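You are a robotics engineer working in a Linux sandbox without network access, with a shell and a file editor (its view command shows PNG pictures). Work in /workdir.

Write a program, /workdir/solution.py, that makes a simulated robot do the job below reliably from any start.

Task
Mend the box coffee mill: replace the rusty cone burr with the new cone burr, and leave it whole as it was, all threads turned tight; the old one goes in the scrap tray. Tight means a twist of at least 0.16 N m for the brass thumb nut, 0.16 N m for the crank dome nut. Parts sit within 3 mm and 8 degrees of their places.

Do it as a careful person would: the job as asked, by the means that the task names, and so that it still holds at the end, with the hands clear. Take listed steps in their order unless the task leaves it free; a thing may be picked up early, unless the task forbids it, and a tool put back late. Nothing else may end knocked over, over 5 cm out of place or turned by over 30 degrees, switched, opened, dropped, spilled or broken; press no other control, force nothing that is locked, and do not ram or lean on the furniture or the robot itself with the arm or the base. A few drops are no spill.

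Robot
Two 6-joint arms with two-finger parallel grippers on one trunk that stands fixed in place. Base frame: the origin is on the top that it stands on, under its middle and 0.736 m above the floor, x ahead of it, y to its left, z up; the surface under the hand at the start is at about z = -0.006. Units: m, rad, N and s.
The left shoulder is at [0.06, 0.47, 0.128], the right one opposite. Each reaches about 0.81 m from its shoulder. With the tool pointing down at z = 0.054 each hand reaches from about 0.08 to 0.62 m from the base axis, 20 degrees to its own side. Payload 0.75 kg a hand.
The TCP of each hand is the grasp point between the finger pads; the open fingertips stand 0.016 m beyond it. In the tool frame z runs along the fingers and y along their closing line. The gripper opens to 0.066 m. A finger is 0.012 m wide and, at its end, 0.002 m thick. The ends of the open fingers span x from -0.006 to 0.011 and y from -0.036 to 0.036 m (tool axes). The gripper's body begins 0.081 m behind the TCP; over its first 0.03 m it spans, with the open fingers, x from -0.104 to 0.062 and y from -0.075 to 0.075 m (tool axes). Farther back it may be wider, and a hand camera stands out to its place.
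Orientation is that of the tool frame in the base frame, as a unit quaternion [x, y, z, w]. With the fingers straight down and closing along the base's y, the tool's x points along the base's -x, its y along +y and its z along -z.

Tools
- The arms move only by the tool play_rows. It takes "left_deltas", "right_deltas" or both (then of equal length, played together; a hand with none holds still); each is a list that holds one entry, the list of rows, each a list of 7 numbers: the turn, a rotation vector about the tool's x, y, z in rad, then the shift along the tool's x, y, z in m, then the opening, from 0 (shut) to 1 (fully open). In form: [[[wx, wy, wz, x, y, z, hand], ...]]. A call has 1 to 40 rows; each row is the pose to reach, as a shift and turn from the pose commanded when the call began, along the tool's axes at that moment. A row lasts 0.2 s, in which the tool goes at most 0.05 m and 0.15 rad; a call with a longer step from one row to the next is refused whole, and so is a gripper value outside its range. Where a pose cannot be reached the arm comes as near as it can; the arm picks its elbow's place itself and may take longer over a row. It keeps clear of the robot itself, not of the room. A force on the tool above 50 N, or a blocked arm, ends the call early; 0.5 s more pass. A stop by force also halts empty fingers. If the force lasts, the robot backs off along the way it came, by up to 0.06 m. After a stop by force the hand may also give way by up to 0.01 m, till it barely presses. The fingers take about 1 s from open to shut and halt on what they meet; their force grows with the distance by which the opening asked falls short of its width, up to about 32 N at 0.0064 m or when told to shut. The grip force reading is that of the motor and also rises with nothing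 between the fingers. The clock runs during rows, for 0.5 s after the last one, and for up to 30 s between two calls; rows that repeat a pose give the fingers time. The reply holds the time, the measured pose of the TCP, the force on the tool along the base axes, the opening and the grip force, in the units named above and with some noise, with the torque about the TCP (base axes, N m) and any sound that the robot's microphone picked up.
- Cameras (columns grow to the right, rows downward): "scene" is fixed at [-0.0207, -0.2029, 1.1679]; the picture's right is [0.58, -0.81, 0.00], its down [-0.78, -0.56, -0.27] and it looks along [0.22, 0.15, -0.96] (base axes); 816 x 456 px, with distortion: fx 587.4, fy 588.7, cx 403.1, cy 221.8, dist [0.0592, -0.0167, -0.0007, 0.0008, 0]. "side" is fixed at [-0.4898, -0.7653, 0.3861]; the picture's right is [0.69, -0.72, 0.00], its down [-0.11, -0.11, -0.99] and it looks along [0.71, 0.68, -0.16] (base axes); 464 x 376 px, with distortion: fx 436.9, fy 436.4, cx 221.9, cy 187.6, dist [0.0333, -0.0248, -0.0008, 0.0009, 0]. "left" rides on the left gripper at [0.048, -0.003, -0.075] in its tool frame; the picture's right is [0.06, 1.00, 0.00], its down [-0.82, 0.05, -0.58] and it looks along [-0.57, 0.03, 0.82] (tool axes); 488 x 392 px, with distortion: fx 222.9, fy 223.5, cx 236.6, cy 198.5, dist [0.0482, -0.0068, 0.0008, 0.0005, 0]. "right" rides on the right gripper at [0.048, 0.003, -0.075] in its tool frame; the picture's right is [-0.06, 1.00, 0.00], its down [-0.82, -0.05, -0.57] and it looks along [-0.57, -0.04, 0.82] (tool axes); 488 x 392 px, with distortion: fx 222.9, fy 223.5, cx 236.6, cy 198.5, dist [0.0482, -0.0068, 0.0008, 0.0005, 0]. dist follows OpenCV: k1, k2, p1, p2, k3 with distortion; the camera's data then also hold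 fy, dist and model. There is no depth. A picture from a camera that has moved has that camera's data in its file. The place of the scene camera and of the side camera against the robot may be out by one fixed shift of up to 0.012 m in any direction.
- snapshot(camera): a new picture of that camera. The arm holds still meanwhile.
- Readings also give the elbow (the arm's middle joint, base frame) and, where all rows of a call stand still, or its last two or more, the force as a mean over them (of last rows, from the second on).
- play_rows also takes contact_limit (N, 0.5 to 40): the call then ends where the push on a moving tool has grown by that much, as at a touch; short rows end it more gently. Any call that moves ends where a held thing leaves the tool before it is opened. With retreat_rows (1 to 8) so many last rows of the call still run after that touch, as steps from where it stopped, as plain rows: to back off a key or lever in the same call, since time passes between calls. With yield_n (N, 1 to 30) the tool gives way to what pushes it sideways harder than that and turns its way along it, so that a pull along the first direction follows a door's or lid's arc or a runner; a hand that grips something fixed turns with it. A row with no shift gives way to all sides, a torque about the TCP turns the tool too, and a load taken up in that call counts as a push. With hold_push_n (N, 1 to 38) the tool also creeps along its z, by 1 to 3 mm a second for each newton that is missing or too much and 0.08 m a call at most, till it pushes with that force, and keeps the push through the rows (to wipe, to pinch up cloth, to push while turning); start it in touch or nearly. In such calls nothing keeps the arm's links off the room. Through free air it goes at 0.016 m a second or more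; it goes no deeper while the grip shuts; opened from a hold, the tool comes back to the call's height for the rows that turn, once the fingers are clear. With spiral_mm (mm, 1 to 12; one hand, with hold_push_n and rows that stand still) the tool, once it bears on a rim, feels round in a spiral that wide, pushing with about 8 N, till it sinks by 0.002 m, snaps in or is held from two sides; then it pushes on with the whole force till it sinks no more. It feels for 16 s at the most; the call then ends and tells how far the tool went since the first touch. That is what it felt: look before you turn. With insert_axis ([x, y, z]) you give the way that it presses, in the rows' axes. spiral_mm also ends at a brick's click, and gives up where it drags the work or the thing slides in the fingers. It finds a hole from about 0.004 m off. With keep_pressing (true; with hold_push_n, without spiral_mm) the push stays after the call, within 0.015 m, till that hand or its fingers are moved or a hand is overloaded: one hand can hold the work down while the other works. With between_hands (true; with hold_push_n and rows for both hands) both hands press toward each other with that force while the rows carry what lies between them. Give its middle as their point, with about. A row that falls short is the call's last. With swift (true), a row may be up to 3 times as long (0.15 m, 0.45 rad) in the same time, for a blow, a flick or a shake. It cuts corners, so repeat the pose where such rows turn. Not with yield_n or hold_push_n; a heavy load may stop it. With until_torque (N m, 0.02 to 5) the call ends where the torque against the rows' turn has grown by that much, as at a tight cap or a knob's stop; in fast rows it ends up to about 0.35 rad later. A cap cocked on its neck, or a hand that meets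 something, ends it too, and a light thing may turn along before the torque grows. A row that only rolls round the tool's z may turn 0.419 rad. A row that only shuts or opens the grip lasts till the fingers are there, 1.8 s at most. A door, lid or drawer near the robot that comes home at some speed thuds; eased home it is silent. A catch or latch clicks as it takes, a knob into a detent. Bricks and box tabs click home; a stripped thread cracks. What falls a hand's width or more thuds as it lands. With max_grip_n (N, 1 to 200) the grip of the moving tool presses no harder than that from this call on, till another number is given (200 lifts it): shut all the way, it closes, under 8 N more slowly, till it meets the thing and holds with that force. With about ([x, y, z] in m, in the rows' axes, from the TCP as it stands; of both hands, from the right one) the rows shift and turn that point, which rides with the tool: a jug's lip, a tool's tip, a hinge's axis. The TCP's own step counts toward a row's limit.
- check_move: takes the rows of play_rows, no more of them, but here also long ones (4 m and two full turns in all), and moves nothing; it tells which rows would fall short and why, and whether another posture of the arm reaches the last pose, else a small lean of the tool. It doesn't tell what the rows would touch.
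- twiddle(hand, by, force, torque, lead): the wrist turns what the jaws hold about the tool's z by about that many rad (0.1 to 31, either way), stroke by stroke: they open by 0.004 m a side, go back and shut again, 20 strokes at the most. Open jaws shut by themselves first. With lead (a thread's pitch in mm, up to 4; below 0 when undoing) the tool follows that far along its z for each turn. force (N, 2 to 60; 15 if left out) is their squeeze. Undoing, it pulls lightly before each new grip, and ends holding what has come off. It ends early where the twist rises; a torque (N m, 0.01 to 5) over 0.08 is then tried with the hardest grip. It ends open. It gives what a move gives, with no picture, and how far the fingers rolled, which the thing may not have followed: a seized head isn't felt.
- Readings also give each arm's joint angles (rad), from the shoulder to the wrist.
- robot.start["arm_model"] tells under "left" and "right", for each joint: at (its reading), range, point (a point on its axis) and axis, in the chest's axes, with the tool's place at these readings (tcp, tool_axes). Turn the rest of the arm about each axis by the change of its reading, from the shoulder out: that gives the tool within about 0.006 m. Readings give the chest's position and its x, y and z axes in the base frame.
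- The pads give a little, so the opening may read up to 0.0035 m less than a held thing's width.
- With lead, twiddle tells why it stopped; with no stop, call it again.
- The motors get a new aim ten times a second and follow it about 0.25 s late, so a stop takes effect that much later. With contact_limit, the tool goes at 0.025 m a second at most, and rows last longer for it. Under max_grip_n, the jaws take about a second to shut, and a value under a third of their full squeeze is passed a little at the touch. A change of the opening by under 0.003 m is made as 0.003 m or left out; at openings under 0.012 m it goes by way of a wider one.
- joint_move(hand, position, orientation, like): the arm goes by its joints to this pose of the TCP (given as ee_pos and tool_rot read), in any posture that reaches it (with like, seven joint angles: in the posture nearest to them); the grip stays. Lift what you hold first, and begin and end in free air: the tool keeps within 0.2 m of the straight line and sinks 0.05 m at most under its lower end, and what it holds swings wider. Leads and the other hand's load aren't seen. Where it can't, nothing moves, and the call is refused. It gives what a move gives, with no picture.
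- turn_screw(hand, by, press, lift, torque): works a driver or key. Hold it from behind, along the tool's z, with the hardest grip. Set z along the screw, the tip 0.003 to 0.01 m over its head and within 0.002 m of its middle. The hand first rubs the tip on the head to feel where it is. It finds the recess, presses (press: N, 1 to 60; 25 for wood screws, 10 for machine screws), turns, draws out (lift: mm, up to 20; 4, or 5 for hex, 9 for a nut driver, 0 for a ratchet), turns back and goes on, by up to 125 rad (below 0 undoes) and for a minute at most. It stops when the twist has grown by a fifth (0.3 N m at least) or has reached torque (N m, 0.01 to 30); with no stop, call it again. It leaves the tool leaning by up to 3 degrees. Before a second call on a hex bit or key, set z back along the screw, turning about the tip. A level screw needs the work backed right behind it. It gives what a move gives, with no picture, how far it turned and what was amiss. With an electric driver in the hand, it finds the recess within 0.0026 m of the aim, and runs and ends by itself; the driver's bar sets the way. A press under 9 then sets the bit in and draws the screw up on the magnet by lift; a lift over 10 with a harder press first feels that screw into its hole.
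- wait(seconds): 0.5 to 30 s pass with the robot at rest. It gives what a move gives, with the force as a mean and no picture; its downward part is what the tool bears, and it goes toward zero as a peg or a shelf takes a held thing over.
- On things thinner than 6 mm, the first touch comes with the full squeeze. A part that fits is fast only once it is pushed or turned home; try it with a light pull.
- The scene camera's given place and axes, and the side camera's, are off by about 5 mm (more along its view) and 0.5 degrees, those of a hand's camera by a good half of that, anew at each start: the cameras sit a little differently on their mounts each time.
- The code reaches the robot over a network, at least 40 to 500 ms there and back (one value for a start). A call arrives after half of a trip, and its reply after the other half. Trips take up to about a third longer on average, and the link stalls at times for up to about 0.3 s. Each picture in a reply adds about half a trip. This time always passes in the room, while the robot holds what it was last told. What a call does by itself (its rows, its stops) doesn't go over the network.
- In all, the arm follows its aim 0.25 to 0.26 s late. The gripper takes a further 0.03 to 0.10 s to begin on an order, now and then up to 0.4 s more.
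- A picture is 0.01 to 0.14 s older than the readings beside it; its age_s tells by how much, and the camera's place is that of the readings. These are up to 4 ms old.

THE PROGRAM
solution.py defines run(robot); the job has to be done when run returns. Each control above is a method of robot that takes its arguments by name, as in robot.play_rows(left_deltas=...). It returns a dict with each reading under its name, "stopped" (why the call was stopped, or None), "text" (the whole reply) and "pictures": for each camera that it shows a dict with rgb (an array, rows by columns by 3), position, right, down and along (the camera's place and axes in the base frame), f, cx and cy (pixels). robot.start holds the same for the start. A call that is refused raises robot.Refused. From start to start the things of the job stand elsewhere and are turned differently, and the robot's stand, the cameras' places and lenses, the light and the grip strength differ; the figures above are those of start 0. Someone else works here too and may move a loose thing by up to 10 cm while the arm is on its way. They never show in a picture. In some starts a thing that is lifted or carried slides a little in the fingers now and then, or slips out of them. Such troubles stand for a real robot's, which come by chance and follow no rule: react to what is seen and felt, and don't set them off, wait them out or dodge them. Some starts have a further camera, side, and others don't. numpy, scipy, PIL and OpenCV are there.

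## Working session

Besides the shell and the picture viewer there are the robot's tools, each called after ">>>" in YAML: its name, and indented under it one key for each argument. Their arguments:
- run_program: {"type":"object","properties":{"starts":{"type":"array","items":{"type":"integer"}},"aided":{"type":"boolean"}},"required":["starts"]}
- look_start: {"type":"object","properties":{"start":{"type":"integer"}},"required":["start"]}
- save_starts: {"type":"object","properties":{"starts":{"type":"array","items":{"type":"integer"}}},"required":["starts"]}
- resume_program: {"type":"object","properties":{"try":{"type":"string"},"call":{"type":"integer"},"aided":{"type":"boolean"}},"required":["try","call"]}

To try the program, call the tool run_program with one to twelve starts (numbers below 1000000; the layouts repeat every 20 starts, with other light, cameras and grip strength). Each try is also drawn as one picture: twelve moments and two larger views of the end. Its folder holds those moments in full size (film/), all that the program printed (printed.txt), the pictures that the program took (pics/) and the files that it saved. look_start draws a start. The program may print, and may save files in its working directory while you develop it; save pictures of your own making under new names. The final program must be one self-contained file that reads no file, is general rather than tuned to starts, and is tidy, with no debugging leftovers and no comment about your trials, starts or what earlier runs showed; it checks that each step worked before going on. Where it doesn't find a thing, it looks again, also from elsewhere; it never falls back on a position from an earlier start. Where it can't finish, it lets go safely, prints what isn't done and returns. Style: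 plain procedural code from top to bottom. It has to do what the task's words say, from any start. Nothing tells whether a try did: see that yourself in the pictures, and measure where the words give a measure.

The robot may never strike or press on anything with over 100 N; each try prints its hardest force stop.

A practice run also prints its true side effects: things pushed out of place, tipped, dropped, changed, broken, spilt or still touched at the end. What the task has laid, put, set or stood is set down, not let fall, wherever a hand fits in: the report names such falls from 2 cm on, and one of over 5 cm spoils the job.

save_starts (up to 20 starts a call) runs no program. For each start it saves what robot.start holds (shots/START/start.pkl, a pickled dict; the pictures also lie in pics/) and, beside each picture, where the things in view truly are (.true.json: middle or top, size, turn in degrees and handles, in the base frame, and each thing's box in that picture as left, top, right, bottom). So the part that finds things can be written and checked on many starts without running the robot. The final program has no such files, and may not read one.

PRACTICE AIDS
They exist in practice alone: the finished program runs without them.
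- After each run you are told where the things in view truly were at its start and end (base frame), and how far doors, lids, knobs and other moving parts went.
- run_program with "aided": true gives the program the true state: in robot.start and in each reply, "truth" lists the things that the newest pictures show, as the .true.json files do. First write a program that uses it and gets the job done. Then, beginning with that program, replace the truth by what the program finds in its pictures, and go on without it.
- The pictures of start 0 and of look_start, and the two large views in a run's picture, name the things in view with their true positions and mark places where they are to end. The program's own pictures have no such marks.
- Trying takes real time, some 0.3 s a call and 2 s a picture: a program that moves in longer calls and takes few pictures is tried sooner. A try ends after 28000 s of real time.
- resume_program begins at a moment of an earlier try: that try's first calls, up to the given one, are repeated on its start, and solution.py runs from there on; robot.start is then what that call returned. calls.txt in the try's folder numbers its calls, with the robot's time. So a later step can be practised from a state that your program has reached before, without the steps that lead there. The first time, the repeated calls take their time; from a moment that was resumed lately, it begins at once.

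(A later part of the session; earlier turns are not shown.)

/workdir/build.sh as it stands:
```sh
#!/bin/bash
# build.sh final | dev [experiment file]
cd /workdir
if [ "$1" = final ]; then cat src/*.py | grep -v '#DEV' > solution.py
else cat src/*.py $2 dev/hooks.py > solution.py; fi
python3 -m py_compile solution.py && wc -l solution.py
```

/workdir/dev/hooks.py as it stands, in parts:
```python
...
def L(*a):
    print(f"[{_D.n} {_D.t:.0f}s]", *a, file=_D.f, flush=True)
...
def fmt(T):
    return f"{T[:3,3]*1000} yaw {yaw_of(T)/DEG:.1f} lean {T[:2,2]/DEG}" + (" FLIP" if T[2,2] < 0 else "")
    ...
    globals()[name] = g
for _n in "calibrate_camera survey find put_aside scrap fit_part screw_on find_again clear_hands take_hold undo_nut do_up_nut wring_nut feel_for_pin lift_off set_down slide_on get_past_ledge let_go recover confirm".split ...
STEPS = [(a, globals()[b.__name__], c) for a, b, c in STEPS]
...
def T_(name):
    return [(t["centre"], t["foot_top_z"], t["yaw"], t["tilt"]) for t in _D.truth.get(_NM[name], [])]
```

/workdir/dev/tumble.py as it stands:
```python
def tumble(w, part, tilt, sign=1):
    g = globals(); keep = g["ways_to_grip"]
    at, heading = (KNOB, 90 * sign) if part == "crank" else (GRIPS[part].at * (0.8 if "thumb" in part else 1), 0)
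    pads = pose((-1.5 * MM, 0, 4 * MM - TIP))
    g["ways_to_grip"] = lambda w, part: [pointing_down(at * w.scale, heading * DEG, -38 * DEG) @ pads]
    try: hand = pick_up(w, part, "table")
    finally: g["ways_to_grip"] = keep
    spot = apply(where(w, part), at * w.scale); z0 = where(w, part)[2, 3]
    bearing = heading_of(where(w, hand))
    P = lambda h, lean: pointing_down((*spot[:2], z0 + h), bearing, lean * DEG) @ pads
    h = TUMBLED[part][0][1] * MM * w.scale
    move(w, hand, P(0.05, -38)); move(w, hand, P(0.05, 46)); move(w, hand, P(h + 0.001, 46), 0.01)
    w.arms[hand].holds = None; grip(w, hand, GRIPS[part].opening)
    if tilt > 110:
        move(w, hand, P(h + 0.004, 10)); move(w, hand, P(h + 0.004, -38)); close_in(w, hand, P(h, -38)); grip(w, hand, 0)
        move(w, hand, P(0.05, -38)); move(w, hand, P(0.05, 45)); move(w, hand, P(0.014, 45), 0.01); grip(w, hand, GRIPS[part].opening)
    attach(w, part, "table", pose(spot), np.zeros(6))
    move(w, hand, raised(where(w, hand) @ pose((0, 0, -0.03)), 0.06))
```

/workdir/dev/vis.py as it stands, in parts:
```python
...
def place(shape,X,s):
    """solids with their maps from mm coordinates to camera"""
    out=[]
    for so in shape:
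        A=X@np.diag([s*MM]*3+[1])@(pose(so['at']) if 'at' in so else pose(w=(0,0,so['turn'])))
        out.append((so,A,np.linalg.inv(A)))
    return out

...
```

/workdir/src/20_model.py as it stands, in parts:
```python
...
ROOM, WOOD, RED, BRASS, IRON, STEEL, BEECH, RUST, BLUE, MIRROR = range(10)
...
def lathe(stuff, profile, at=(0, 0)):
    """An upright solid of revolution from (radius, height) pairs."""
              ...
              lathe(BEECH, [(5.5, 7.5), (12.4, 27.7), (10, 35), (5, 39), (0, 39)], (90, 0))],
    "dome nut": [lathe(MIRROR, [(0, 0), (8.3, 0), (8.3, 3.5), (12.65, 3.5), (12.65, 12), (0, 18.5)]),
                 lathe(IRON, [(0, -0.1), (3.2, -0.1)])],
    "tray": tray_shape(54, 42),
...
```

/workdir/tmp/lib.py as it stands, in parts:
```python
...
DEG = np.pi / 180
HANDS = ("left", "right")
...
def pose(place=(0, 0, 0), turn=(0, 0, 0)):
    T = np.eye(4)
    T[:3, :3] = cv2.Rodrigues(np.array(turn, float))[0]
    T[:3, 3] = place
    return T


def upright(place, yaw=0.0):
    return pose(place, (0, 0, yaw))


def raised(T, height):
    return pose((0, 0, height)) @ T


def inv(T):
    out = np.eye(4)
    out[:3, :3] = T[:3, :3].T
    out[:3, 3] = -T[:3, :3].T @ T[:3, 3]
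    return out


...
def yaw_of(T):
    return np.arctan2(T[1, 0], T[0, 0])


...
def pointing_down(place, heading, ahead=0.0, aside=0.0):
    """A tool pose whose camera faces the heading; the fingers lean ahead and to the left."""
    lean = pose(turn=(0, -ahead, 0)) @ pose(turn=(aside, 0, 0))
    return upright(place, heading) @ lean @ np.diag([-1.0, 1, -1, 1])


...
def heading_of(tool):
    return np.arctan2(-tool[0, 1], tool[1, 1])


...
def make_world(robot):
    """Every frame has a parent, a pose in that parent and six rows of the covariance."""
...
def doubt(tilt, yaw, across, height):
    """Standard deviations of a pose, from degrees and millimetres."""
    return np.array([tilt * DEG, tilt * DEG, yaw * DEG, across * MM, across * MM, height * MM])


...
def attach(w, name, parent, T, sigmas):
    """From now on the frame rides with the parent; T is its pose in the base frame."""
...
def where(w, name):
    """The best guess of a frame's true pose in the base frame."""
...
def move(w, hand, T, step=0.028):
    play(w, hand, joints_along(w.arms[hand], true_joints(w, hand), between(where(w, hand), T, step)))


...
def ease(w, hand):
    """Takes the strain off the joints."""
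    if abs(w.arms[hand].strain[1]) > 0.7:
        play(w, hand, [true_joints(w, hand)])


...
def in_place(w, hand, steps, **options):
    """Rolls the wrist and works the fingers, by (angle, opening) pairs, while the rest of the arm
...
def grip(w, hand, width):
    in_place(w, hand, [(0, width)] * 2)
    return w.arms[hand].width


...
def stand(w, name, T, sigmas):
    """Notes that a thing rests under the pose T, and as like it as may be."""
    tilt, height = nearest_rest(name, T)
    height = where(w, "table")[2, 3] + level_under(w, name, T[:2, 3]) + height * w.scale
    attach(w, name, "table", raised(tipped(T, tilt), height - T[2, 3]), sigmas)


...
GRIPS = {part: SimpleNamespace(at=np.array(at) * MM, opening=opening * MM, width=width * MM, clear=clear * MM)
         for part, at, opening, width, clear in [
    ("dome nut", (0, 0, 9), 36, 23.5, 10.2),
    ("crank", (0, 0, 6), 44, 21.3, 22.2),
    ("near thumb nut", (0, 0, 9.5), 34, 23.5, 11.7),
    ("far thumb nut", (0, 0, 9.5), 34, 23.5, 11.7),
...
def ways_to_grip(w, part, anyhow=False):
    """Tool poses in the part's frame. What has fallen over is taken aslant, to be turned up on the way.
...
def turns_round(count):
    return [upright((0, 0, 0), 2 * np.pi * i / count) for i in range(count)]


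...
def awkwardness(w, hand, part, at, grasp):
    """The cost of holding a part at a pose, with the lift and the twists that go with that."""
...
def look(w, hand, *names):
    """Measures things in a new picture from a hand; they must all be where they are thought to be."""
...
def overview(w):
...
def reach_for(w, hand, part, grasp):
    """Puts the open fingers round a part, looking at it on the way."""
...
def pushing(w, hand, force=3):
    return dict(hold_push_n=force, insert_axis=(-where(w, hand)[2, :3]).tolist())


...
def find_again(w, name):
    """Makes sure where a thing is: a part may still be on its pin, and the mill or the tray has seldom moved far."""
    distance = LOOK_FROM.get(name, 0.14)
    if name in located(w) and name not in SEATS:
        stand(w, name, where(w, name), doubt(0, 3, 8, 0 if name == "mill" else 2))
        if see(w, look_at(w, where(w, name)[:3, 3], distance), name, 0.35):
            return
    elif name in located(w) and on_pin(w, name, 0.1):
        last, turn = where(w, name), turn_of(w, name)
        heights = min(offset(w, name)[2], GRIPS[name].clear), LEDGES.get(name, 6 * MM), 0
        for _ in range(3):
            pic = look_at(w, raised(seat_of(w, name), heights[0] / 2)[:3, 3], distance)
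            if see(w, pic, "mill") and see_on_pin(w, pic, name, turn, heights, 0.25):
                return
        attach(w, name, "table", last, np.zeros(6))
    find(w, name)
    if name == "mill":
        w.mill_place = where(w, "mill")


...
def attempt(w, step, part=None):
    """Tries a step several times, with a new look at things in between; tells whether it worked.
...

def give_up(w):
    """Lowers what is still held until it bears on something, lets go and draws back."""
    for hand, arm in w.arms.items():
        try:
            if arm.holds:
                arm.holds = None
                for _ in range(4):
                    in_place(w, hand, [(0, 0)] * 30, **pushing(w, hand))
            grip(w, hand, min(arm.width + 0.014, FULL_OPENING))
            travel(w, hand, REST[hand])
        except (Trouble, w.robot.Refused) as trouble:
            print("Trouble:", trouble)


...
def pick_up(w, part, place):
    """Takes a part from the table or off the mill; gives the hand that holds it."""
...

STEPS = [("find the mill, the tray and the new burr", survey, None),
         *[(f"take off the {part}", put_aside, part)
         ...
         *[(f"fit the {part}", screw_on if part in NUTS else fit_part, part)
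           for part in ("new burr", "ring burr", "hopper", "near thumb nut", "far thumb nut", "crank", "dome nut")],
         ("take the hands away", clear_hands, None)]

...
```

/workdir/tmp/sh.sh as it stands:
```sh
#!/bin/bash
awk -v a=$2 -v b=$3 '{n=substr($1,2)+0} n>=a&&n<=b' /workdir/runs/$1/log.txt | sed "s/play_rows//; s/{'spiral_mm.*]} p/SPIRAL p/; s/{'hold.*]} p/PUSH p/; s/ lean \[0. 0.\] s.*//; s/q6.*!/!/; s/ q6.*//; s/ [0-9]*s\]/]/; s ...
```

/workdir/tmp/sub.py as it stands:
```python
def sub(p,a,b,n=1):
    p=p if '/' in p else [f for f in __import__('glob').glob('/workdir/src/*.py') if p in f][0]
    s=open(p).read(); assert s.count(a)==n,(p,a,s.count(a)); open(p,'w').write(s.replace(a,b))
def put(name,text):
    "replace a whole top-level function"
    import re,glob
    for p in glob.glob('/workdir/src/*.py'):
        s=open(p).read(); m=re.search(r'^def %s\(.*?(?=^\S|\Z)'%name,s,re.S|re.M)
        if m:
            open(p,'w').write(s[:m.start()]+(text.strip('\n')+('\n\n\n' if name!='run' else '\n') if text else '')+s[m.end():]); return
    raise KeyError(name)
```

```bash
cd /workdir/tmp && cat > ed.py <<'E'
from sub import *
sub('20_','''[(0, 0), (8.3, 0), (8.3, 3.5), (12.65, 3.5), (12.65, 12), (0, 18.5)]),
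                 lathe(IRON, [(0, -0.1), (3.2, -0.1)])],''','''[(0, 0), (3.2, 0), (8.3, 0), (8.3, 3.5), (12.65, 3.5), (12.65, 12), (0, 18.5)])],''')
sub('70_','''    ("dome nut", (0, 0, 9), 36, 23.5, 10.2),
''','''    ("mill", (0, 0, 153), 26, 12, 0),
    ("dome nut", (0, 0, 9), 36, 23.5, 10.2),
''')
sub('90_','''    if name == "mill":
        w.mill_place''','''    if name == "mill" and "dome nut" in w.seated:
        w.mill_place''')
sub('90_','''STEPS = [("find the mill, the tray and the new burr", survey, None),''','''def slide_mill_back(w):
    """If the work has dragged the mill away, takes it by its bare spindle and slides it back to its place."""
    def cost(choice):
        return sum(awkwardness(w, choice[0], "mill", at, choice[1]) for at in (where(w, "mill"), w.mill_place))

    for _ in range(3):
        strayed = inv(w.mill_place) @ where(w, "mill")
        if np.hypot(*strayed[:2, 3]) < 0.022 and abs(yaw_of(strayed)) < 10 * DEG:
            return
        find_again(w, "mill")
        way = ways_to_grip(w, "mill")[0]
        hand, grasp = min(((hand, turn @ way) for hand in HANDS for turn in turns_round(4)), key=cost)
        reach_for(w, hand, "mill", grasp)
        grip(w, hand, 0)
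        in_hand = inv(where(w, hand)) @ where(w, "mill")
        move(w, hand, w.mill_place @ inv(in_hand), 0.003)
        ease(w, hand)
        in_place(w, hand, [(0, 0)] * 5, **pushing(w, hand))
        stand(w, "mill", where(w, hand) @ in_hand, doubt(0, 3, 3, 0))
        grip(w, hand, GRIPS["mill"].opening)
        move(w, hand, raised(where(w, hand), 0.06), 0.012)
        look(w, hand, "mill")


STEPS = [("find the mill, the tray and the new burr", survey, None),''')
sub('90_','''           for part in ("new burr", "ring burr", "hopper", "near thumb nut", "far thumb nut", "crank", "dome nut")],
''','''           for part in ("new burr", "ring burr", "hopper", "near thumb nut", "far thumb nut")],
         ("slide the mill back to its place", slide_mill_back, None),
         ("fit the crank", fit_part, "crank"),
         ("fit the dome nut", screw_on, "dome nut"),
''')
sub('90_','''            give_up(w)
''','''            if not attempt(w, clear_hands):
                give_up(w)
''')
sub('/workdir/dev/hooks.py','let_go recover confirm"','let_go recover confirm slide_mill_back"')
E
python3 ed.py; cd ..; grep -n ">> fit_part crank" runs/057_start14[56]/log.txt runs/046_start82/log.txt runs/050_start116/log.txt runs/050_start100/log.txt runs/045_start69/log.txt; grep -n ">> do_up_nut.*far" -A75 runs/057_start145/log.txt | grep -B6 -A4 "fit_part crank" | cut -c1-150; grep -m8 "see . mill" runs/057_start145/log.txt | cut -c1-150
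```

```text
runs/057_start145/log.txt:1016:[736 1562s] >> fit_part crank
runs/057_start146/log.txt:967:[707 1570s] >> fit_part crank
runs/046_start82/log.txt:939:[695 1559s] >> fit_part crank
runs/050_start116/log.txt:1072:[812 1729s] >> fit_part crank
runs/050_start100/log.txt:1106:[794 1533s] >> fit_part crank
runs/045_start69/log.txt:867:[647 1289s] >> fit_part crank
1010-[733 1559s]   . play_rows l 4 [0.  0.  7.4 0.  0.  0. ]  p [247.5  62.5 136.7] F [0.5, -1.1, 11.6] Tz 0.33 w 0.0219 q6 -2.131 
1011-[733 1559s] twists 0 [ 0.  17.  12.1 14.2 21.2 28.2 30.1 30.2 33.1]
1012-[734 1560s]   . play_rows l 1 [ -3.3   2.    0.    2.    3.8 -26.4]  p [247.   62.1 136.8] F [3.5, -8.6, -7.4] Tz 0.22 w 0.0219 q6 -2.145 
1013-[735 1562s]   . play_rows l 2 [0. 0. 0. 0. 0. 0.]  p [247.   62.  144.4] F [0.3, -2.2, -3.4] Tz 0.0 w 0.0339 q6 -2.171 
1014-[736 1562s] see l mill OK  0.57 chi 1.4  [180.1  70.   -1.2] yaw 36.2 lean [0. 0.] s 0.953 
1015-[736 1562s] see l far thumb nut OK  0.68 chi 0.9  rel 149.6d [ 0.   0.  -0.7] tilt 0.0  
1016-[736 1562s] >> fit_part crank
1017-[737 1571s]   . play_rows l 40 [   1.1    1.9 -173.9  -60.5 -354.  -175.9]  p [247.1 423.9 318.3] F [4.6, -2.5, 3.9] Tz 0.02 w 0.0339 q6 -0.045 
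1018-[738 1573s]   . play_rows l 6 [  0.    0.  -13.4  16.6  11.6   0.2]  p [234.1 439.3 317.9] F [4.6, -1.7, 3.7] Tz 0.0 w 0.0339 q6 0.122 
1019-[739 1573s] >> put_aside crank
1020-[739 1573s] plan crank mill left cost 7.1 other inf heading -31 lean 0 (array([ 0.4,  0.1,  2.2, -0. ,  0.8, -0.2]), np.float64(0.0))
[8 28s] see r mill OK  0.58 chi 1.1  [176.8  22.3  -5.3] yaw 15.2 lean [0. 0.] s 0.969 
[8 28s] see s mill OK  0.60 chi 2.7  [183.7  24.5  -3.1] yaw 10.8 lean [0. 0.] s 0.948 
[11 54s] see l mill OK  0.63 chi 1.5  [185.4  23.   -1.5] yaw 10.5 lean [0. 0.] s 0.950 
[13 58s] see l mill OK  0.60 chi 0.9  [185.7  23.3  -1.9] yaw 10.4 lean [0. 0.] s 0.950 
[15 62s] see l mill OK  0.48 chi 0.7  [185.8  23.2  -1.9] yaw 10.5 lean [0. 0.] s 0.950 
[18 75s] see r mill OK  0.56 chi 1.7  [186.8  24.6  -0.6] yaw 10.8 lean [0. 0.] s 0.949 
[20 80s] see r mill OK  0.55 chi 0.3  [186.7  24.6  -0.7] yaw 10.8 lean [0. 0.] s 0.949 
[22 84s] see r mill OK  0.58 chi 0.9  [186.8  24.6  -0.6] yaw 10.8 lean [0. 0.] s 0.949 
```

```bash
cd /workdir && cat dev/tumble.py > dev/e21.py && cat >> dev/e21.py <<'E'

def run(robot):
    w = make_world(robot)
    for _, step, part in STEPS[:3]:
        if not attempt(w, step, part): return
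    first = w.mill_place
    rng = np.random.default_rng(int(abs(first[1, 3]) * 1e5))
    a = rng.uniform(-1.8, 1.8)
    for place in (pose((0.04 * np.cos(a), 0.04 * np.sin(a), 0)) @ first @ upright((0, 0, 0), rng.choice([-25, 25]) * DEG), first):
        w.mill_place = place
        L("GOAL", fmt(place))
        attempt(w, slide_mill_back)
        L("GOT", fmt(where(w, "mill")), T_("mill"))
    try:
        hand = pick_up(w, "dome nut", "table")
        T = raised(where(w, hand), 0.03)
        move(w, hand, T); move(w, hand, pointing_down(T[:3, 3], heading_of(T), 48 * DEG))
        at = where(w, "dome nut"); w.arms[hand].holds = None; grip(w, hand, 0.05)
        attach(w, "dome nut", "table", at, np.zeros(6))
    except Trouble as t:
        L("TROUBLE", t)
    attempt(w, recover, "dome nut")
    attempt(w, put_aside, "dome nut")
    L("END", fmt(where(w, "dome nut")), T_("dome nut"))
    attempt(w, clear_hands)
E
./build.sh dev dev/e21.py
```

```text
2132 solution.py
```

>>> run_program:
  starts: [144,145,146,121,82,116]
  aided: true

```text
start 144: the program ran to its end; ended at 465 s after 204 calls; force stops 0; side effects: none; picture: runs/058_start144/film.png
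truly, at the start (base frame, m): new cone burr middle [0.472, 0.077, 0.009], turned 8.0 degrees; ring burr middle [0.272, 0.018, 0.103], turned -81.0 degrees; bean hopper middle [0.272, 0.018, 0.122], turned -36.0 degrees; mill crank middle [0.226, 0.011, 0.184], turned -171.0 degrees; brass thumb nut middle [0.21, 0.064, 0.127], turned 110.0 degrees; brass thumb nut middle [0.335, -0.028, 0.127], turned -135.0 degrees; crank dome nut middle [0.272, 0.018, 0.186], turned -81.0 degrees; rusty cone burr middle [0.272, 0.018, 0.108], turned -81.0 degrees; scrap top [0.24, 0.332, -0.004], turned -42.0 degrees; box coffee mill middle [0.272, 0.018, 0.09], turned -81.0 degrees; box mill drawer middle [0.257, 0.016, 0.022], slid to 0.0 (shut 0.0, open 0.077); scrap tray middle [0.24, 0.332, 0.006], turned -42.0 degrees; burr card middle [0.305, -0.26, -0.005], turned -81.0 degrees; water flask middle [0.014, 0.12, 0.031], turned -90.0 degrees
truly, at the end (base frame, m): new cone burr middle [0.472, 0.077, 0.009], turned 8.0 degrees; ring burr middle [0.27, 0.018, 0.103], turned -81.0 degrees; bean hopper middle [0.27, 0.018, 0.122], turned -36.0 degrees; mill crank middle [0.456, 0.219, 0.013], turned -29.0 degrees; brass thumb nut middle [0.208, 0.063, 0.127], turned 110.0 degrees; brass thumb nut middle [0.333, -0.028, 0.127], turned -135.0 degrees; crank dome nut middle [0.435, 0.395, 0.002], turned 28.0 degrees; rusty cone burr middle [0.27, 0.018, 0.108], turned -81.0 degrees; scrap top [0.24, 0.332, -0.004], turned -42.0 degrees; scrap tray middle [0.24, 0.332, 0.006], turned -42.0 degrees; burr card middle [0.305, -0.26, -0.005], turned -81.0 degrees
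truly, parts that move: box mill drawer slides from 0 (shut) to 77 (open) mm: 0 at the start, 0 to 0 on the way, 0 at the end

start 145: the program ran to its end; ended at 501 s after 201 calls; force stops 0; side effects: none; picture: runs/058_start145/film.png
truly, at the start (base frame, m): new cone burr middle [0.251, -0.35, 0.014], turned -111.0 degrees; ring burr middle [0.183, 0.024, 0.101], turned -80.0 degrees; bean hopper middle [0.183, 0.024, 0.119], turned -35.0 degrees; mill crank middle [0.14, 0.016, 0.176], turned -170.0 degrees; brass thumb nut middle [0.124, 0.065, 0.123], turned 139.0 degrees; brass thumb nut middle [0.242, -0.017, 0.123], turned 2.0 degrees; crank dome nut middle [0.183, 0.024, 0.178], turned -80.0 degrees; rusty cone burr middle [0.183, 0.024, 0.106], turned -80.0 degrees; scrap top [0.025, 0.22, 0.004], turned -70.0 degrees; box coffee mill middle [0.183, 0.024, 0.089], turned -80.0 degrees; coffee mill leaflet middle [0.467, -0.196, 0.142], turned -82.0 degrees; box mill drawer middle [0.169, 0.021, 0.027], slid to 0.0 (shut 0.0, open 0.071); burr card middle [0.224, -0.253, 0.001], turned -80.0 degrees; scrap tray middle [0.025, 0.22, 0.014], turned -70.0 degrees
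truly, at the end (base frame, m): new cone burr middle [0.251, -0.35, 0.014], turned -111.0 degrees; ring burr middle [0.189, 0.023, 0.101], turned -79.0 degrees; bean hopper middle [0.189, 0.023, 0.119], turned -34.0 degrees; mill crank middle [0.333, 0.392, 0.018], turned 119.0 degrees; brass thumb nut middle [0.129, 0.062, 0.123], turned 140.0 degrees; brass thumb nut middle [0.248, -0.017, 0.123], turned 3.0 degrees; crank dome nut middle [0.353, 0.219, 0.008], turned 115.0 degrees; rusty cone burr middle [0.189, 0.023, 0.106], turned -79.0 degrees; scrap top [0.025, 0.22, 0.004], turned -70.0 degrees; burr card middle [0.224, -0.253, 0.001], turned -80.0 degrees; coffee mill leaflet middle [0.467, -0.196, 0.142], turned -82.0 degrees; scrap tray middle [0.025, 0.22, 0.014], turned -70.0 degrees
truly, parts that move: box mill drawer slides from 0 (shut) to 71 (open) mm: 0 at the start, 0 to 0 on the way, 0 at the end

start 146: the program ran to its end; ended at 533 s after 209 calls; force stops 0; side effects: none; picture: runs/058_start146/film.png
truly, at the start (base frame, m): new cone burr middle [0.364, 0.114, 0.014], turned -139.0 degrees; ring burr middle [0.176, 0.0, 0.102], turned -81.0 degrees; bean hopper middle [0.176, 0.0, 0.12], turned -36.0 degrees; mill crank middle [0.133, -0.006, 0.178], turned -171.0 degrees; brass thumb nut middle [0.118, 0.043, 0.125], turned -48.0 degrees; brass thumb nut middle [0.234, -0.042, 0.123], turned -81.0 degrees; crank dome nut middle [0.176, 0.0, 0.18], turned -81.0 degrees; rusty cone burr middle [0.176, 0.0, 0.107], turned -81.0 degrees; scrap top [0.233, 0.167, 0.003], turned -90.0 degrees; scrap tray middle [0.233, 0.167, 0.013], turned -90.0 degrees; box coffee mill middle [0.176, 0.0, 0.09], turned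 -81.0 degrees; coffee mill leaflet middle [0.464, -0.236, 0.134], turned -94.0 degrees; box mill drawer middle [0.162, -0.002, 0.027], slid to 0.0 (shut 0.0, open 0.072); burr card middle [0.209, -0.278, 0.001], turned -81.0 degrees
truly, at the end (base frame, m): new cone burr middle [0.364, 0.114, 0.014], turned -139.0 degrees; ring burr middle [0.193, 0.003, 0.102], turned -80.0 degrees; bean hopper middle [0.193, 0.003, 0.12], turned -35.0 degrees; mill crank middle [0.308, 0.438, 0.018], turned 149.0 degrees; brass thumb nut middle [0.134, 0.045, 0.125], turned -47.0 degrees; brass thumb nut middle [0.252, -0.039, 0.123], turned -80.0 degrees; crank dome nut middle [0.363, 0.285, 0.008], turned 173.0 degrees; rusty cone burr middle [0.192, 0.003, 0.107], turned -80.0 degrees; scrap top [0.233, 0.167, 0.003], turned -90.0 degrees; burr card middle [0.209, -0.278, 0.001], turned -81.0 degrees; coffee mill leaflet middle [0.464, -0.236, 0.134], turned -94.0 degrees; scrap tray middle [0.233, 0.167, 0.013], turned -90.0 degrees
truly, parts that move: box mill drawer slides from 0 (shut) to 72 (open) mm: 0 at the start, 0 to 0 on the way, 0 at the end

start 121: the program ran to its end; ended at 526 s after 206 calls; force stops 0; side effects: none; picture: runs/058_start121/film.png
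truly, at the start (base frame, m): new cone burr middle [0.175, -0.179, 0.014], turned -164.0 degrees; ring burr middle [0.236, -0.037, 0.11], turned -95.0 degrees; bean hopper middle [0.236, -0.037, 0.129], turned -50.0 degrees; mill crank middle [0.188, -0.033, 0.192], turned 175.0 degrees; brass thumb nut middle [0.186, 0.023, 0.135], turned 175.0 degrees; brass thumb nut middle [0.286, -0.098, 0.134], turned -168.0 degrees; crank dome nut middle [0.236, -0.037, 0.194], turned -95.0 degrees; rusty cone burr middle [0.236, -0.037, 0.114], turned -95.0 degrees; scrap top [0.343, 0.215, 0.001], turned -115.0 degrees; box coffee mill middle [0.236, -0.037, 0.096], turned -95.0 degrees; coffee mill leaflet middle [0.462, -0.353, 0.136], turned -99.0 degrees; box mill drawer middle [0.221, -0.036, 0.028], slid to 0.0 (shut 0.0, open 0.079); scrap tray middle [0.343, 0.215, 0.011], turned -115.0 degrees; burr card middle [0.2, -0.315, -0.001], turned -95.0 degrees; water flask middle [0.01, 0.124, 0.04], turned -104.0 degrees
truly, at the end (base frame, m): new cone burr middle [0.175, -0.179, 0.014], turned -164.0 degrees; ring burr middle [0.25, -0.04, 0.11], turned -104.0 degrees; bean hopper middle [0.25, -0.039, 0.129], turned -59.0 degrees; mill crank middle [0.18, 0.221, 0.018], turned 67.0 degrees; brass thumb nut middle [0.21, 0.028, 0.135], turned 166.0 degrees; brass thumb nut middle [0.29, -0.108, 0.134], turned -177.0 degrees; crank dome nut middle [0.011, -0.116, 0.007], turned 41.0 degrees; rusty cone burr middle [0.25, -0.04, 0.114], turned -104.0 degrees; scrap top [0.343, 0.215, 0.001], turned -115.0 degrees; coffee mill leaflet middle [0.462, -0.353, 0.136], turned -99.0 degrees; burr card middle [0.2, -0.315, -0.001], turned -95.0 degrees; scrap tray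 middle [0.343, 0.215, 0.011], turned -115.0 degrees
truly, parts that move: box mill drawer slides from 0 (shut) to 79 (open) mm: 0 at the start, 0 to 0 on the way, 0 at the end

start 82: the program ran to its end; ended at 588 s after 217 calls; force stops 0; side effects: none; picture: runs/058_start82/film.png
truly, at the start (base frame, m): new cone burr middle [0.304, -0.19, 0.006], turned 173.0 degrees; ring burr middle [0.21, -0.039, 0.094], turned -91.0 degrees; bean hopper middle [0.21, -0.039, 0.112], turned -46.0 degrees; mill crank middle [0.166, -0.039, 0.17], turned 179.0 degrees; brass thumb nut middle [0.16, 0.013, 0.118], turned -58.0 degrees; brass thumb nut middle [0.261, -0.091, 0.117], turned -76.0 degrees; crank dome nut middle [0.21, -0.039, 0.172], turned -91.0 degrees; rusty cone burr middle [0.21, -0.039, 0.099], turned -91.0 degrees; scrap top [0.239, 0.245, -0.005], turned -112.0 degrees; coffee mill leaflet middle [0.473, -0.223, 0.133], turned -87.0 degrees; box coffee mill middle [0.21, -0.039, 0.082], turned -91.0 degrees; box mill drawer middle [0.196, -0.039, 0.019], slid to 0.0 (shut 0.0, open 0.073); scrap tray middle [0.239, 0.245, 0.006], turned -112.0 degrees; burr card middle [0.196, -0.319, -0.007], turned -91.0 degrees; water flask middle [-0.028, 0.105, 0.03], turned -99.0 degrees
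truly, at the end (base frame, m): new cone burr middle [0.304, -0.19, 0.006], turned 173.0 degrees; ring burr middle [0.196, -0.035, 0.094], turned -91.0 degrees; bean hopper middle [0.196, -0.035, 0.112], turned -46.0 degrees; mill crank middle [0.368, 0.389, 0.01], turned 149.0 degrees; brass thumb nut middle [0.146, 0.016, 0.118], turned -58.0 degrees; brass thumb nut middle [0.247, -0.088, 0.117], turned -76.0 degrees; crank dome nut middle [0.024, -0.17, 0.0], turned -56.0 degrees; rusty cone burr middle [0.196, -0.035, 0.099], turned -91.0 degrees; scrap top [0.239, 0.245, -0.005], turned -112.0 degrees; burr card middle [0.196, -0.319, -0.007], turned -91.0 degrees; scrap tray middle [0.239, 0.245, 0.006], turned -112.0 degrees; coffee mill leaflet middle [0.473, -0.223, 0.133], turned -87.0 degrees
truly, parts that move: box mill drawer slides from 0 (shut) to 73 (open) mm: 0 at the start, 0 to 0 on the way, 0 at the end

start 116: the program ran to its end; ended at 551 s after 222 calls; force stops 0; side effects: none; picture: runs/058_start116/film.png
truly, at the start (base frame, m): new cone burr middle [0.11, -0.057, 0.012], turned 31.0 degrees; ring burr middle [0.299, 0.015, 0.101], turned -88.0 degrees; bean hopper middle [0.299, 0.015, 0.119], turned -43.0 degrees; mill crank middle [0.255, 0.013, 0.177], turned -178.0 degrees; brass thumb nut middle [0.246, 0.065, 0.123], turned 78.0 degrees; brass thumb nut middle [0.352, -0.036, 0.122], turned -88.0 degrees; crank dome nut middle [0.299, 0.015, 0.179], turned -88.0 degrees; rusty cone burr middle [0.299, 0.015, 0.105], turned -88.0 degrees; scrap top [0.241, 0.336, 0.001], turned -81.0 degrees; box coffee mill middle [0.299, 0.015, 0.089], turned -88.0 degrees; box mill drawer middle [0.285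, 0.014, 0.025], slid to 0.0 (shut 0.0, open 0.073); scrap tray middle [0.241, 0.336, 0.012], turned -81.0 degrees; water flask middle [0.056, 0.148, 0.036], turned -97.0 degrees; burr card middle [0.297, -0.266, -0.001], turned -88.0 degrees
truly, at the end (base frame, m): new cone burr middle [0.11, -0.057, 0.012], turned 31.0 degrees; ring burr middle [0.301, 0.014, 0.101], turned -88.0 degrees; bean hopper middle [0.301, 0.014, 0.119], turned -43.0 degrees; mill crank middle [0.144, -0.199, 0.016], turned -90.0 degrees; brass thumb nut middle [0.248, 0.064, 0.123], turned 78.0 degrees; brass thumb nut middle [0.354, -0.036, 0.122], turned -88.0 degrees; crank dome nut middle [0.191, 0.178, 0.006], turned -68.0 degrees; rusty cone burr middle [0.301, 0.014, 0.105], turned -88.0 degrees; scrap top [0.241, 0.336, 0.001], turned -81.0 degrees; scrap tray middle [0.241, 0.336, 0.012], turned -81.0 degrees; burr card middle [0.297, -0.266, -0.001], turned -88.0 degrees
truly, parts that move: box mill drawer slides from 0 (shut) to 73 (open) mm: 0 at the start, 0 to 0 on the way, 0 at the end
```

```bash
cd /workdir; for d in runs/058*; do echo == $d; grep -E "GOAL|GOT|END|lies|TROUBLE|>> find_again mill" $d/log.txt | sed 's/  */ /g; s/ lean \[ *-*0. *-*0.\]//' | cut -c1-170; done; n=$(grep -m1 GOAL runs/058_start146/log.txt | sed 's/\[\([0-9]*\).*/\1/'); awk -v a=$n '{n=substr($1,2)+0} n>=a&&n<=a+45' runs/058_start146/log.txt | sed "s/play_rows//; s/{'hold.*]} p/PUSH p/; s/ lean \[0. 0.\] s//; s/ q6.*//; s/ [0-9]*s\]/]/; s/  */ /g" | cut -c1-150
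```

```text
== runs/058_start116
[143 371s] GOAL [303.1 56. -3.9] yaw 26.3
[143 371s] >> find_again mill
[161 403s] GOT [305.4 54.6 -4.6] yaw 25.9 [([0.303, 0.053, 0.089], [-0.003, 0.18], -64.0, 0)]
[161 403s] GOAL [301.7 16. -3.9] yaw 1.3
[161 403s] >> find_again mill
[180 440s] GOT [302.5 15.1 -4.9] yaw 1.4 [([0.301, 0.014, 0.089], [-0.003, 0.18], -88.0, 0)]
[194 463s] TROUBLE the left arm cannot get there
[206 486s] >> find_again mill
[213 510s] lies [193.5 181.5 -4.8] yaw 0.0 1.03 view 180 30 [([0.191, 0.178, 0.006], [-0.003, 0.015], -68.0, 0)]
[216 526s] lies [193.5 179.9 -5.3] yaw 0.0 1.56 view -0 30 [([0.191, 0.178, 0.006], [-0.003, 0.015], -68.0, 0)]
[219 540s] lies [192.9 182. -4.8] yaw 0.0 1.83 view -120 30 [([0.191, 0.178, 0.006], [-0.003, 0.015], -68.0, 0)]
[219 540s] END [192.7 182. -4. ] yaw 0.0 [([0.191, 0.178, 0.006], [-0.003, 0.015], -68.0, 0)]
== runs/058_start121
[137 350s] GOAL [276.6 -53.6 -5.9] yaw -30.5
[137 350s] >> find_again mill
[157 386s] GOT [262.3 -43.5 -6.2] yaw -24.9 [([0.261, -0.047, 0.096], [-0.003, 0.195], -115.0, 0)]
[157 386s] GOAL [240.4 -36.7 -5.9] yaw -5.5
[157 386s] >> find_again mill
[175 416s] GOT [251.3 -37.6 -6. ] yaw -14.6 [([0.25, -0.04, 0.096], [-0.003, 0.195], -104.0, 0)]
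[181 432s] TROUBLE the dome nut is not where it was expected
[184 441s] >> find_again mill
[191 467s] lies [ 14.3 -117.7 -6.5] yaw 0.0 1.11 view 20 30 [([0.011, -0.116, 0.007], [-0.003, 0.017], 41.0, 0)]
[194 481s] lies [ 17.1 -119. -5.9] yaw 0.0 1.17 view 160 30 [([0.011, -0.116, 0.007], [-0.003, 0.017], 41.0, 0)]
[197 494s] lies [ 13.6 -116.8 -6.5] yaw 0.0 1.47 view 40 30 [([0.011, -0.116, 0.007], [-0.003, 0.017], 41.0, 0)]
[200 507s] lies [ 13.4 -118.6 -5.9] yaw 0.0 1.55 view 140 30 [([0.011, -0.116, 0.007], [-0.003, 0.017], 41.0, 0)]
[202 513s] lies [ 16.4 -118. -6. ] yaw 0.0 1.54 view 180 30 [([0.011, -0.116, 0.007], [-0.003, 0.017], 41.0, 0)]
[202 513s] END [ 12.9 -118.2 -4.2] yaw 0.0 [([0.011, -0.116, 0.007], [-0.003, 0.017], 41.0, 0)]
== runs/058_start144
[133 316s] GOAL [277.1 58.9 -7.1] yaw -16.7
[133 316s] >> find_again mill
[152 343s] GOT [270.9 55.8 -8.1] yaw -15.8 [([0.268, 0.054, 0.09], [-0.007, 0.187], -105.0, 0)]
[152 343s] GOAL [274.5 19. -7.1] yaw 8.3
[152 343s] >> find_again mill
[170 378s] GOT [272.9 19.7 -8.2] yaw 8.0 [([0.27, 0.018, 0.09], [-0.007, 0.187], -81.0, 0)]
[189 407s] >> find_again mill
[195 426s] lies [437.1 398.6 -9.1] yaw 0.0 1.14 view -60 30 [([0.435, 0.395, 0.002], [-0.007, 0.012], 28.0, 0)]
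[198 440s] lies [440.8 394.9 -9.3] yaw 0.0 1.45 view 80 30 [([0.435, 0.395, 0.002], [-0.007, 0.012], 28.0, 0)]
[201 455s] lies [439.2 398.7 -9.3] yaw 0.0 2.09 view -100 30 [([0.435, 0.395, 0.002], [-0.007, 0.012], 28.0, 0)]
[201 455s] END [439. 398. -10.4] yaw 0.0 [([0.435, 0.395, 0.002], [-0.007, 0.012], 28.0, 0)]
== runs/058_start145
[132 349s] GOAL [178.3 63.8 -0.4] yaw 35.9
[132 349s] >> find_again mill
[149 381s] GOT [185.4 65.9 -0.6] yaw 36.5 [([0.182, 0.064, 0.089], [-0.001, 0.179], -54.0, 0)]
[149 381s] GOAL [186. 24.5 -0.4] yaw 10.9
[149 381s] >> find_again mill
[168 416s] GOT [192.5 24.4 -0.3] yaw 11.3 [([0.188, 0.023, 0.089], [-0.001, 0.179], -79.0, 0)]
[187 450s] >> find_again mill
[193 471s] lies [354.4 223. -0.5] yaw 0.0 1.14 view -100 30 [([0.353, 0.219, 0.008], [-0.001, 0.017], 115.0, 0)]
[196 485s] lies [355.7 220.9 -1. ] yaw 0.0 1.50 view 20 30 [([0.353, 0.219, 0.008], [-0.001, 0.017], 115.0, 0)]
[198 492s] lies [356.5 221.6 -1.1] yaw 0.0 2.17 view 60 30 [([0.353, 0.219, 0.008], [-0.001, 0.017], 115.0, 0)]
[198 492s] END [355.9 220.3 -0.8] yaw 0.0 [([0.353, 0.219, 0.008], [-0.001, 0.017], 115.0, 0)]
== runs/058_start146
[132 364s] GOAL [182.3 -37.6 -0.5] yaw -16.4
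[132 364s] >> find_again mill
[155 408s] GOT [189. -37.8 1. ] yaw -16.9 [([0.188, -0.041, 0.09], [-0.001, 0.181], -107.0, 0)]
[155 408s] GOAL [177.9 2.1 -0.5] yaw 8.6
[155 408s] >> find_again mill
[177 448s] GOT [193.2 4.6 1. ] yaw 9.7 [([0.193, 0.003, 0.09], [-0.001, 0.181], -80.0, 0)]
[195 481s] >> find_again mill
[201 502s] lies [360.1 288.6 1.3] yaw 0.0 1.13 view -80 30 [([0.363, 0.285, 0.008], [-0.001, 0.017], 173.0, 0)]
[204 516s] lies [361. 288.1 1.2] yaw 0.0 1.36 view 40 30 [([0.363, 0.285, 0.008], [-0.001, 0.017], 173.0, 0)]
[206 523s] lies [360.3 288.8 1.1] yaw 0.0 1.81 view 80 30 [([0.363, 0.285, 0.008], [-0.001, 0.017], 173.0, 0)]
[206 523s] END [359.7 289.3 0.5] yaw 0.0 [([0.363, 0.285, 0.008], [-0.001, 0.017], 173.0, 0)]
== runs/058_start82
[135 363s] GOAL [218.2 0.5 -9. ] yaw -25.5
[135 363s] >> find_again mill
[157 406s] GOT [201.9 -2.7 -11.9] yaw -26.0 [([0.203, -0.007, 0.082], [-0.009, 0.173], -116.0, 0)]
[157 406s] GOAL [208.6 -38.3 -9. ] yaw -0.5
[157 406s] >> find_again mill
[175 443s] GOT [194.7 -32. -11.7] yaw -0.6 [([0.196, -0.036, 0.082], [-0.009, 0.173], -91.0, 0)]
[194 483s] >> find_again mill
[204 527s] lies [ 21.2 -165.7 -11. ] yaw 0.0 1.05 view 20 30 [([0.024, -0.17, 0.0], [-0.009, 0.009], -56.0, 0)]
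[207 542s] lies [ 20.6 -168.6 -10.7] yaw 0.0 1.25 view 160 30 [([0.024, -0.17, 0.0], [-0.009, 0.009], -56.0, 0)]
[210 557s] lies [ 21.4 -166.3 -10.8] yaw 0.0 1.42 view -0 30 [([0.024, -0.17, 0.0], [-0.009, 0.009], -56.0, 0)]
[213 574s] lies [ 21.4 -168.7 -10.7] yaw 0.0 1.95 view 180 30 [([0.024, -0.17, 0.0], [-0.009, 0.009], -56.0, 0)]
[213 574s] END [ 27.4 -164.3 -9.3] yaw 0.0 [([0.024, -0.17, 0.0], [-0.009, 0.009], -56.0, 0)]
[132] see l crank OK 0.53 chi 1.7 [340.1 419.3 1.1] yaw 149.2 lean [0. 0.] | est-true [-5.6 3.8 2. ] tyaw 149.0 ttilt 0
[132] GOAL [182.3 -37.6 -0.5] yaw -16.4 lean [0. 0.]
[132] >> slide_mill_back
[132] >> find_again mill
[133] . l 29 [ 3.2 2.5 29. -59.1 -441.8 -209.2] p [162.7 8.4 265.2] F [-2.5, 12.6, -6.9] Tz -0.03 w 0.066
[134] see l mill OK 0.59 chi 0.6 [176.7 1.3 0.6] yaw 9.6 0.965 | est-true [-0.3 1.3 1.5] tyaw -81.0 ttilt 0
[135] . l 24 [ -2.2 0.4 -59.6 325.3 291.4 -64. ] p [249.2 437.8 319.7] F [3.4, -1.7, 4.3] Tz 0.04 w 0.066
[136] . r 25 [ -2.8 -2.6 -9.4 73.8 453. 57. ] p [181.6 2.7 236.2] F [-2.9, -14.5, -5.9] Tz 0.02 w 0.026
[137] see r mill OK 0.56 chi 1.4 [176.7 2.5 1. ] yaw 9.6 0.965 | est-true [-0.3 2.5 1.9] tyaw -81.0 ttilt 0
[138] . r 2 [-1.1 -0.3 -0.5 3. -3.6 33.3] p [182.1 3.6 192.7] F [3.8, 17.7, 4.6] Tz 0.01 w 0.026
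[139] see r mill OK 0.50 chi 0.7 [176.5 2.7 0.9] yaw 9.7 0.966 | est-true [-0.5 2.7 1.8] tyaw -81.0 ttilt 0
[140] . r 1 [ 0.2 0.1 -0.4 1.8 -0.3 19. ] p [181.9 3.2 179.2] F [2.3, 12.8, 4.3] Tz -0.04 w 0.026
[141] . r 4 [ 0.8 0.5 0.2 2.2 0.5 26.3] p [180.2 1.9 155.7] F [2.0, 10.3, 2.2] Tz 0.01 w 0.026
[142] . r 1 [ 0.2 -0.5 -0.3 -3.3 1.5 -17.9] p [181.3 1. 169.8] F [-0.7, -6.5, -4.7] Tz 0.0 w 0.026
[143] . r 2 [ 0.2 0.4 0.2 2. 1.6 18. ] p [182.2 3.6 162.7] F [0.3, 2.4, 3.0] Tz 0.0 w 0.026
[144] . r 1 [ 0.9 0.7 -0.2 1.4 -0.3 4.1] p [181.1 3.3 156.1] F [-1.1, -6.5, 0.2] Tz 0.02 w 0.026
[145] see r mill OK 0.43 chi 0.6 [176.5 2.9 1. ] yaw 9.6 0.965 | est-true [-0.5 2.9 1.9] tyaw -81.0 ttilt 0
[146] . r 1 [ -2.2 -1.3 0.2 -1.7 -1.7 -32.2] p [181.3 4.1 173.4] F [-0.2, 2.0, -4.4] Tz -0.02 w 0.026
[147] . r 3 [ 0.2 0. -0.2 1.6 -1.8 18.4] p [180.7 2.5 159.3] F [4.1, 16.1, 3.2] Tz 0.04 w 0.026
[148] . r 1 [ 0.5 0.3 0. -0.1 1.1 4.3] p [180.9 2.2 159.3] F [-0.3, -0.9, -2.7] Tz 0.03 w 0.026
[149] . r 2 [0. 0. 0. 0. 0. 0.] p [180.9 2.3 159.7] F [-0.1, -2.4, -1.3] Tz -0.03 w 0.0113
[150] . r 14 [ -0.2 -0.2 26. -0.4 -43.5 -1. ] p [197.8 -40.1 160.6] F [8.2, 14.6, 4.0] Tz -0.03 w 0.0113
[151] . r 1 [ 0.3 0. -0.3 1.5 1.9 2.4] p [192.8 -40.1 159.8] F [1.1, -2.0, 1.0] Tz 0.05 w 0.0113
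[152] . r 5 [0. 0. 0. 0. 0. 0.] PUSH p [192.7 -39.5 159.3] F [3.7, 7.1, 13.8] Tz -0.03 w 0.0113
[153] . r 2 [0. 0. 0. 0. 0. 0.] p [187.4 -38.1 158.4] F [0.8, 1.3, 3.7] Tz -0.01 w 0.0263
[154] . r 6 [ -1.9 0. 0.7 -4. 2.4 -73.6] p [187.7 -37.5 221.2] F [-0.5, -5.4, -5.5] Tz -0.02 w 0.0263
[155] see r mill OK 0.55 chi 1.1 [189. -37.8 1. ] yaw -16.9 0.965 | est-true [1. 3.2 1.9] tyaw -107.0 ttilt 0
[155] GOT [189. -37.8 1. ] yaw -16.9 lean [0. 0.] [([0.188, -0.041, 0.09], [-0.001, 0.181], -107.0, 0)]
[155] GOAL [177.9 2.1 -0.5] yaw 8.6 lean [0. 0.]
[155] >> slide_mill_back
[155] >> find_again mill
[156] . r 10 [ 2.5 1.1 -36. 10.5 -8.7 -42.3] p [173.4 -46.3 269.1] F [-2.6, -11.4, -7.9] Tz -0.01 w 0.066
[157] see r mill OK 0.60 chi 0.3 [188.8 -38.7 1. ] yaw -17.0 lean [-0. -0.] s 0.965 | est-true [0.8 2.3 1.9] tyaw -107.0 ttilt 0
[158] . r 23 [ 2.7 2.1 20.2 59.7 -405.2 -44.7] p [ 244. -446.9 320.5] F [4.4, 2.3, 4.9] Tz 0.0 w 0.066
[159] . l 27 [ 4. -6.3 106.7 67.1 -488.9 77.9] p [183.5 -50.6 236.5] F [-3.1, 15.6, -6.8] Tz -0.01 w 0.026
[160] see l mill OK 0.50 chi 0.9 [189.3 -39.2 1.1] yaw -17.0 lean [-0. -0.] s 0.965 | est-true [1.3 1.8 2. ] tyaw -107.0 ttilt 0
[161] . l 2 [ 2.9 3.2 0.1 5.7 -4.1 41.9] p [183. -49.6 194.2] F [0.6, -7.9, 4.1] Tz 0.02 w 0.026
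[162] see l mill OK 0.43 chi 1.0 [189.4 -39.7 1.2] yaw -16.9 lean [-0. -0.] s 0.965 | est-true [1.4 1.3 2.1] tyaw -107.0 ttilt 0
[163] . l 1 [-1.1 -0.6 -0.3 0.1 -1.4 10. ] p [184.3 -50. 173.1] F [4.4, -19.2, 3.6] Tz -0.02 w 0.026
[164] . l 3 [-0. -0.3 -0.1 -0.1 -2. 15.6] p [181.2 -50. 156.3] F [4.6, -18.6, 3.6] Tz 0.0 w 0.026
[165] . l 1 [-0.4 0.6 0.6 0. 3.4 5.5] p [182.9 -51. 154.1] F [1.0, -6.2, 0.1] Tz 0.0 w 0.026
[166] . l 1 [ 1.2 0.6 -0.5 0.1 0.6 -12.6] p [181.9 -48.9 175.3] F [-3.6, 15.1, -5.0] Tz -0.02 w 0.026
[167] . l 3 [ 0. 0.6 0.2 0.4 0.7 20.3] p [183.5 -50.7 159. ] F [0.0, -1.2, 3.4] Tz 0.01 w 0.026
[168] see l mill OK 0.38 chi 1.0 [189.4 -40. 1.2] yaw -16.9 lean [-0. -0.] s 0.965 | est-true [1.4 1. 2.1] tyaw -107.0 ttilt 0
[169] . l 1 [ 0.1 -0.8 -0.2 -0.4 -2. -8.4] p [183. -49.1 158. ] F [-1.7, 9.7, -4.8] Tz 0.05 w 0.026
[170] . l 1 [-0.2 -0.4 -0.2 -1.3 0.9 1.2] p [183.1 -49.8 158.4] F [-1.6, 10.4, -3.0] Tz -0.06 w 0.026
[171] . l 2 [0. 0. 0. 0. 0. 0.] p [182.1 -51.2 158.3] F [1.0, -3.0, 0.4] Tz 0.02 w 0.0113
[172] . l 15 [ -0.2 -0.5 -25.5 38.9 -21.5 -6.5] p [188.1 -6.9 158.8] F [8.0, -16.8, 2.7] Tz -0.03 w 0.0113
[173] . l 1 [ 0. 0.6 0.2 -0.9 -0.1 4.4] p [188. -6.7 158.9] F [6.0, -6.6, 0.3] Tz -0.07 w 0.0113
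[174] . l 5 [0. 0. 0. 0. 0. 0.] PUSH p [188.1 -7.2 158.7] F [3.2, 4.2, 0.4] Tz -0.09 w 0.0113
[175] . l 2 [0. 0. 0. 0. 0. 0.] p [188. -6.5 158.6] F [-2.0, 6.4, -2.9] Tz -0.01 w 0.0263
[176] . l 6 [ 0. 0.2 -0.1 -3.2 1.4 -58.9] p [175.5 -6.9 218.6] F [-3.0, 12.4, -5.4] Tz 0.0 w 0.0263
[177] see l mill OK 0.52 chi 1.2 [193.2 4.6 1. ] yaw 9.7 lean [ 0. -0.] s 0.965 | est-true [0.2 1.6 1.9] tyaw -80.0 ttilt 0
[177] GOT [193.2 4.6 1. ] yaw 9.7 lean [ 0. -0.] [([0.193, 0.003, 0.09], [-0.001, 0.181], -80.0, 0)]
```

```bash
cd /workdir/tmp && cat > ed.py <<'E'
from sub import *
put('slide_mill_back','''def slide_back(w, mill):
    """If the work has dragged the mill away, takes it by its bare spindle and slides it back to its place."""
    def cost(choice):
        return sum(awkwardness(w, choice[0], mill, at, choice[1]) for at in (where(w, mill), w.mill_place))

    for _ in range(3):
        strayed = inv(w.mill_place) @ where(w, mill)
        if np.hypot(*strayed[:2, 3]) < 0.022 and abs(yaw_of(strayed)) < 10 * DEG:
            return
        overview(w)
        way = ways_to_grip(w, mill)[0]
        hand, grasp = min(((hand, turn @ way) for hand in HANDS for turn in turns_round(4)), key=cost)
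        reach_for(w, hand, mill, grasp)
        grip(w, hand, 0)
        in_hand = inv(where(w, hand)) @ where(w, mill)
        move(w, hand, w.mill_place @ inv(in_hand), 0.003)
        ease(w, hand)
        in_place(w, hand, [(0, 0)] * 5, **pushing(w, hand))
        stand(w, mill, where(w, hand) @ in_hand, doubt(0, 3, 3, 0))
        grip(w, hand, GRIPS[mill].opening)
        move(w, hand, raised(where(w, hand), 0.06), 0.012)
        find_again(w, mill)
''')
sub('90_','slide_mill_back, None)','slide_back, "mill")')
sub('/workdir/dev/hooks.py','slide_mill_back','slide_back')
E
python3 ed.py; cd ..; cat dev/tumble.py | sed 's/lambda w, part: \[/lambda w, part, anyhow=False: [/' > dev/e21.py && cat >> dev/e21.py <<'E'

def run(robot):
    w = make_world(robot)
    for _, step, part in STEPS[:2]:
        if not attempt(w, step, part): return
    for tilt in (180, 90):
        try: tumble(w, "dome nut", tilt)
        except Trouble as t: L("TROUBLE", t)
        attempt(w, recover, "dome nut")
        attempt(w, put_aside, "dome nut")
        L("END", fmt(where(w, "dome nut")), T_("dome nut"))
    attempt(w, clear_hands)
E
./build.sh dev dev/e21.py
```

```text
2119 solution.py
```

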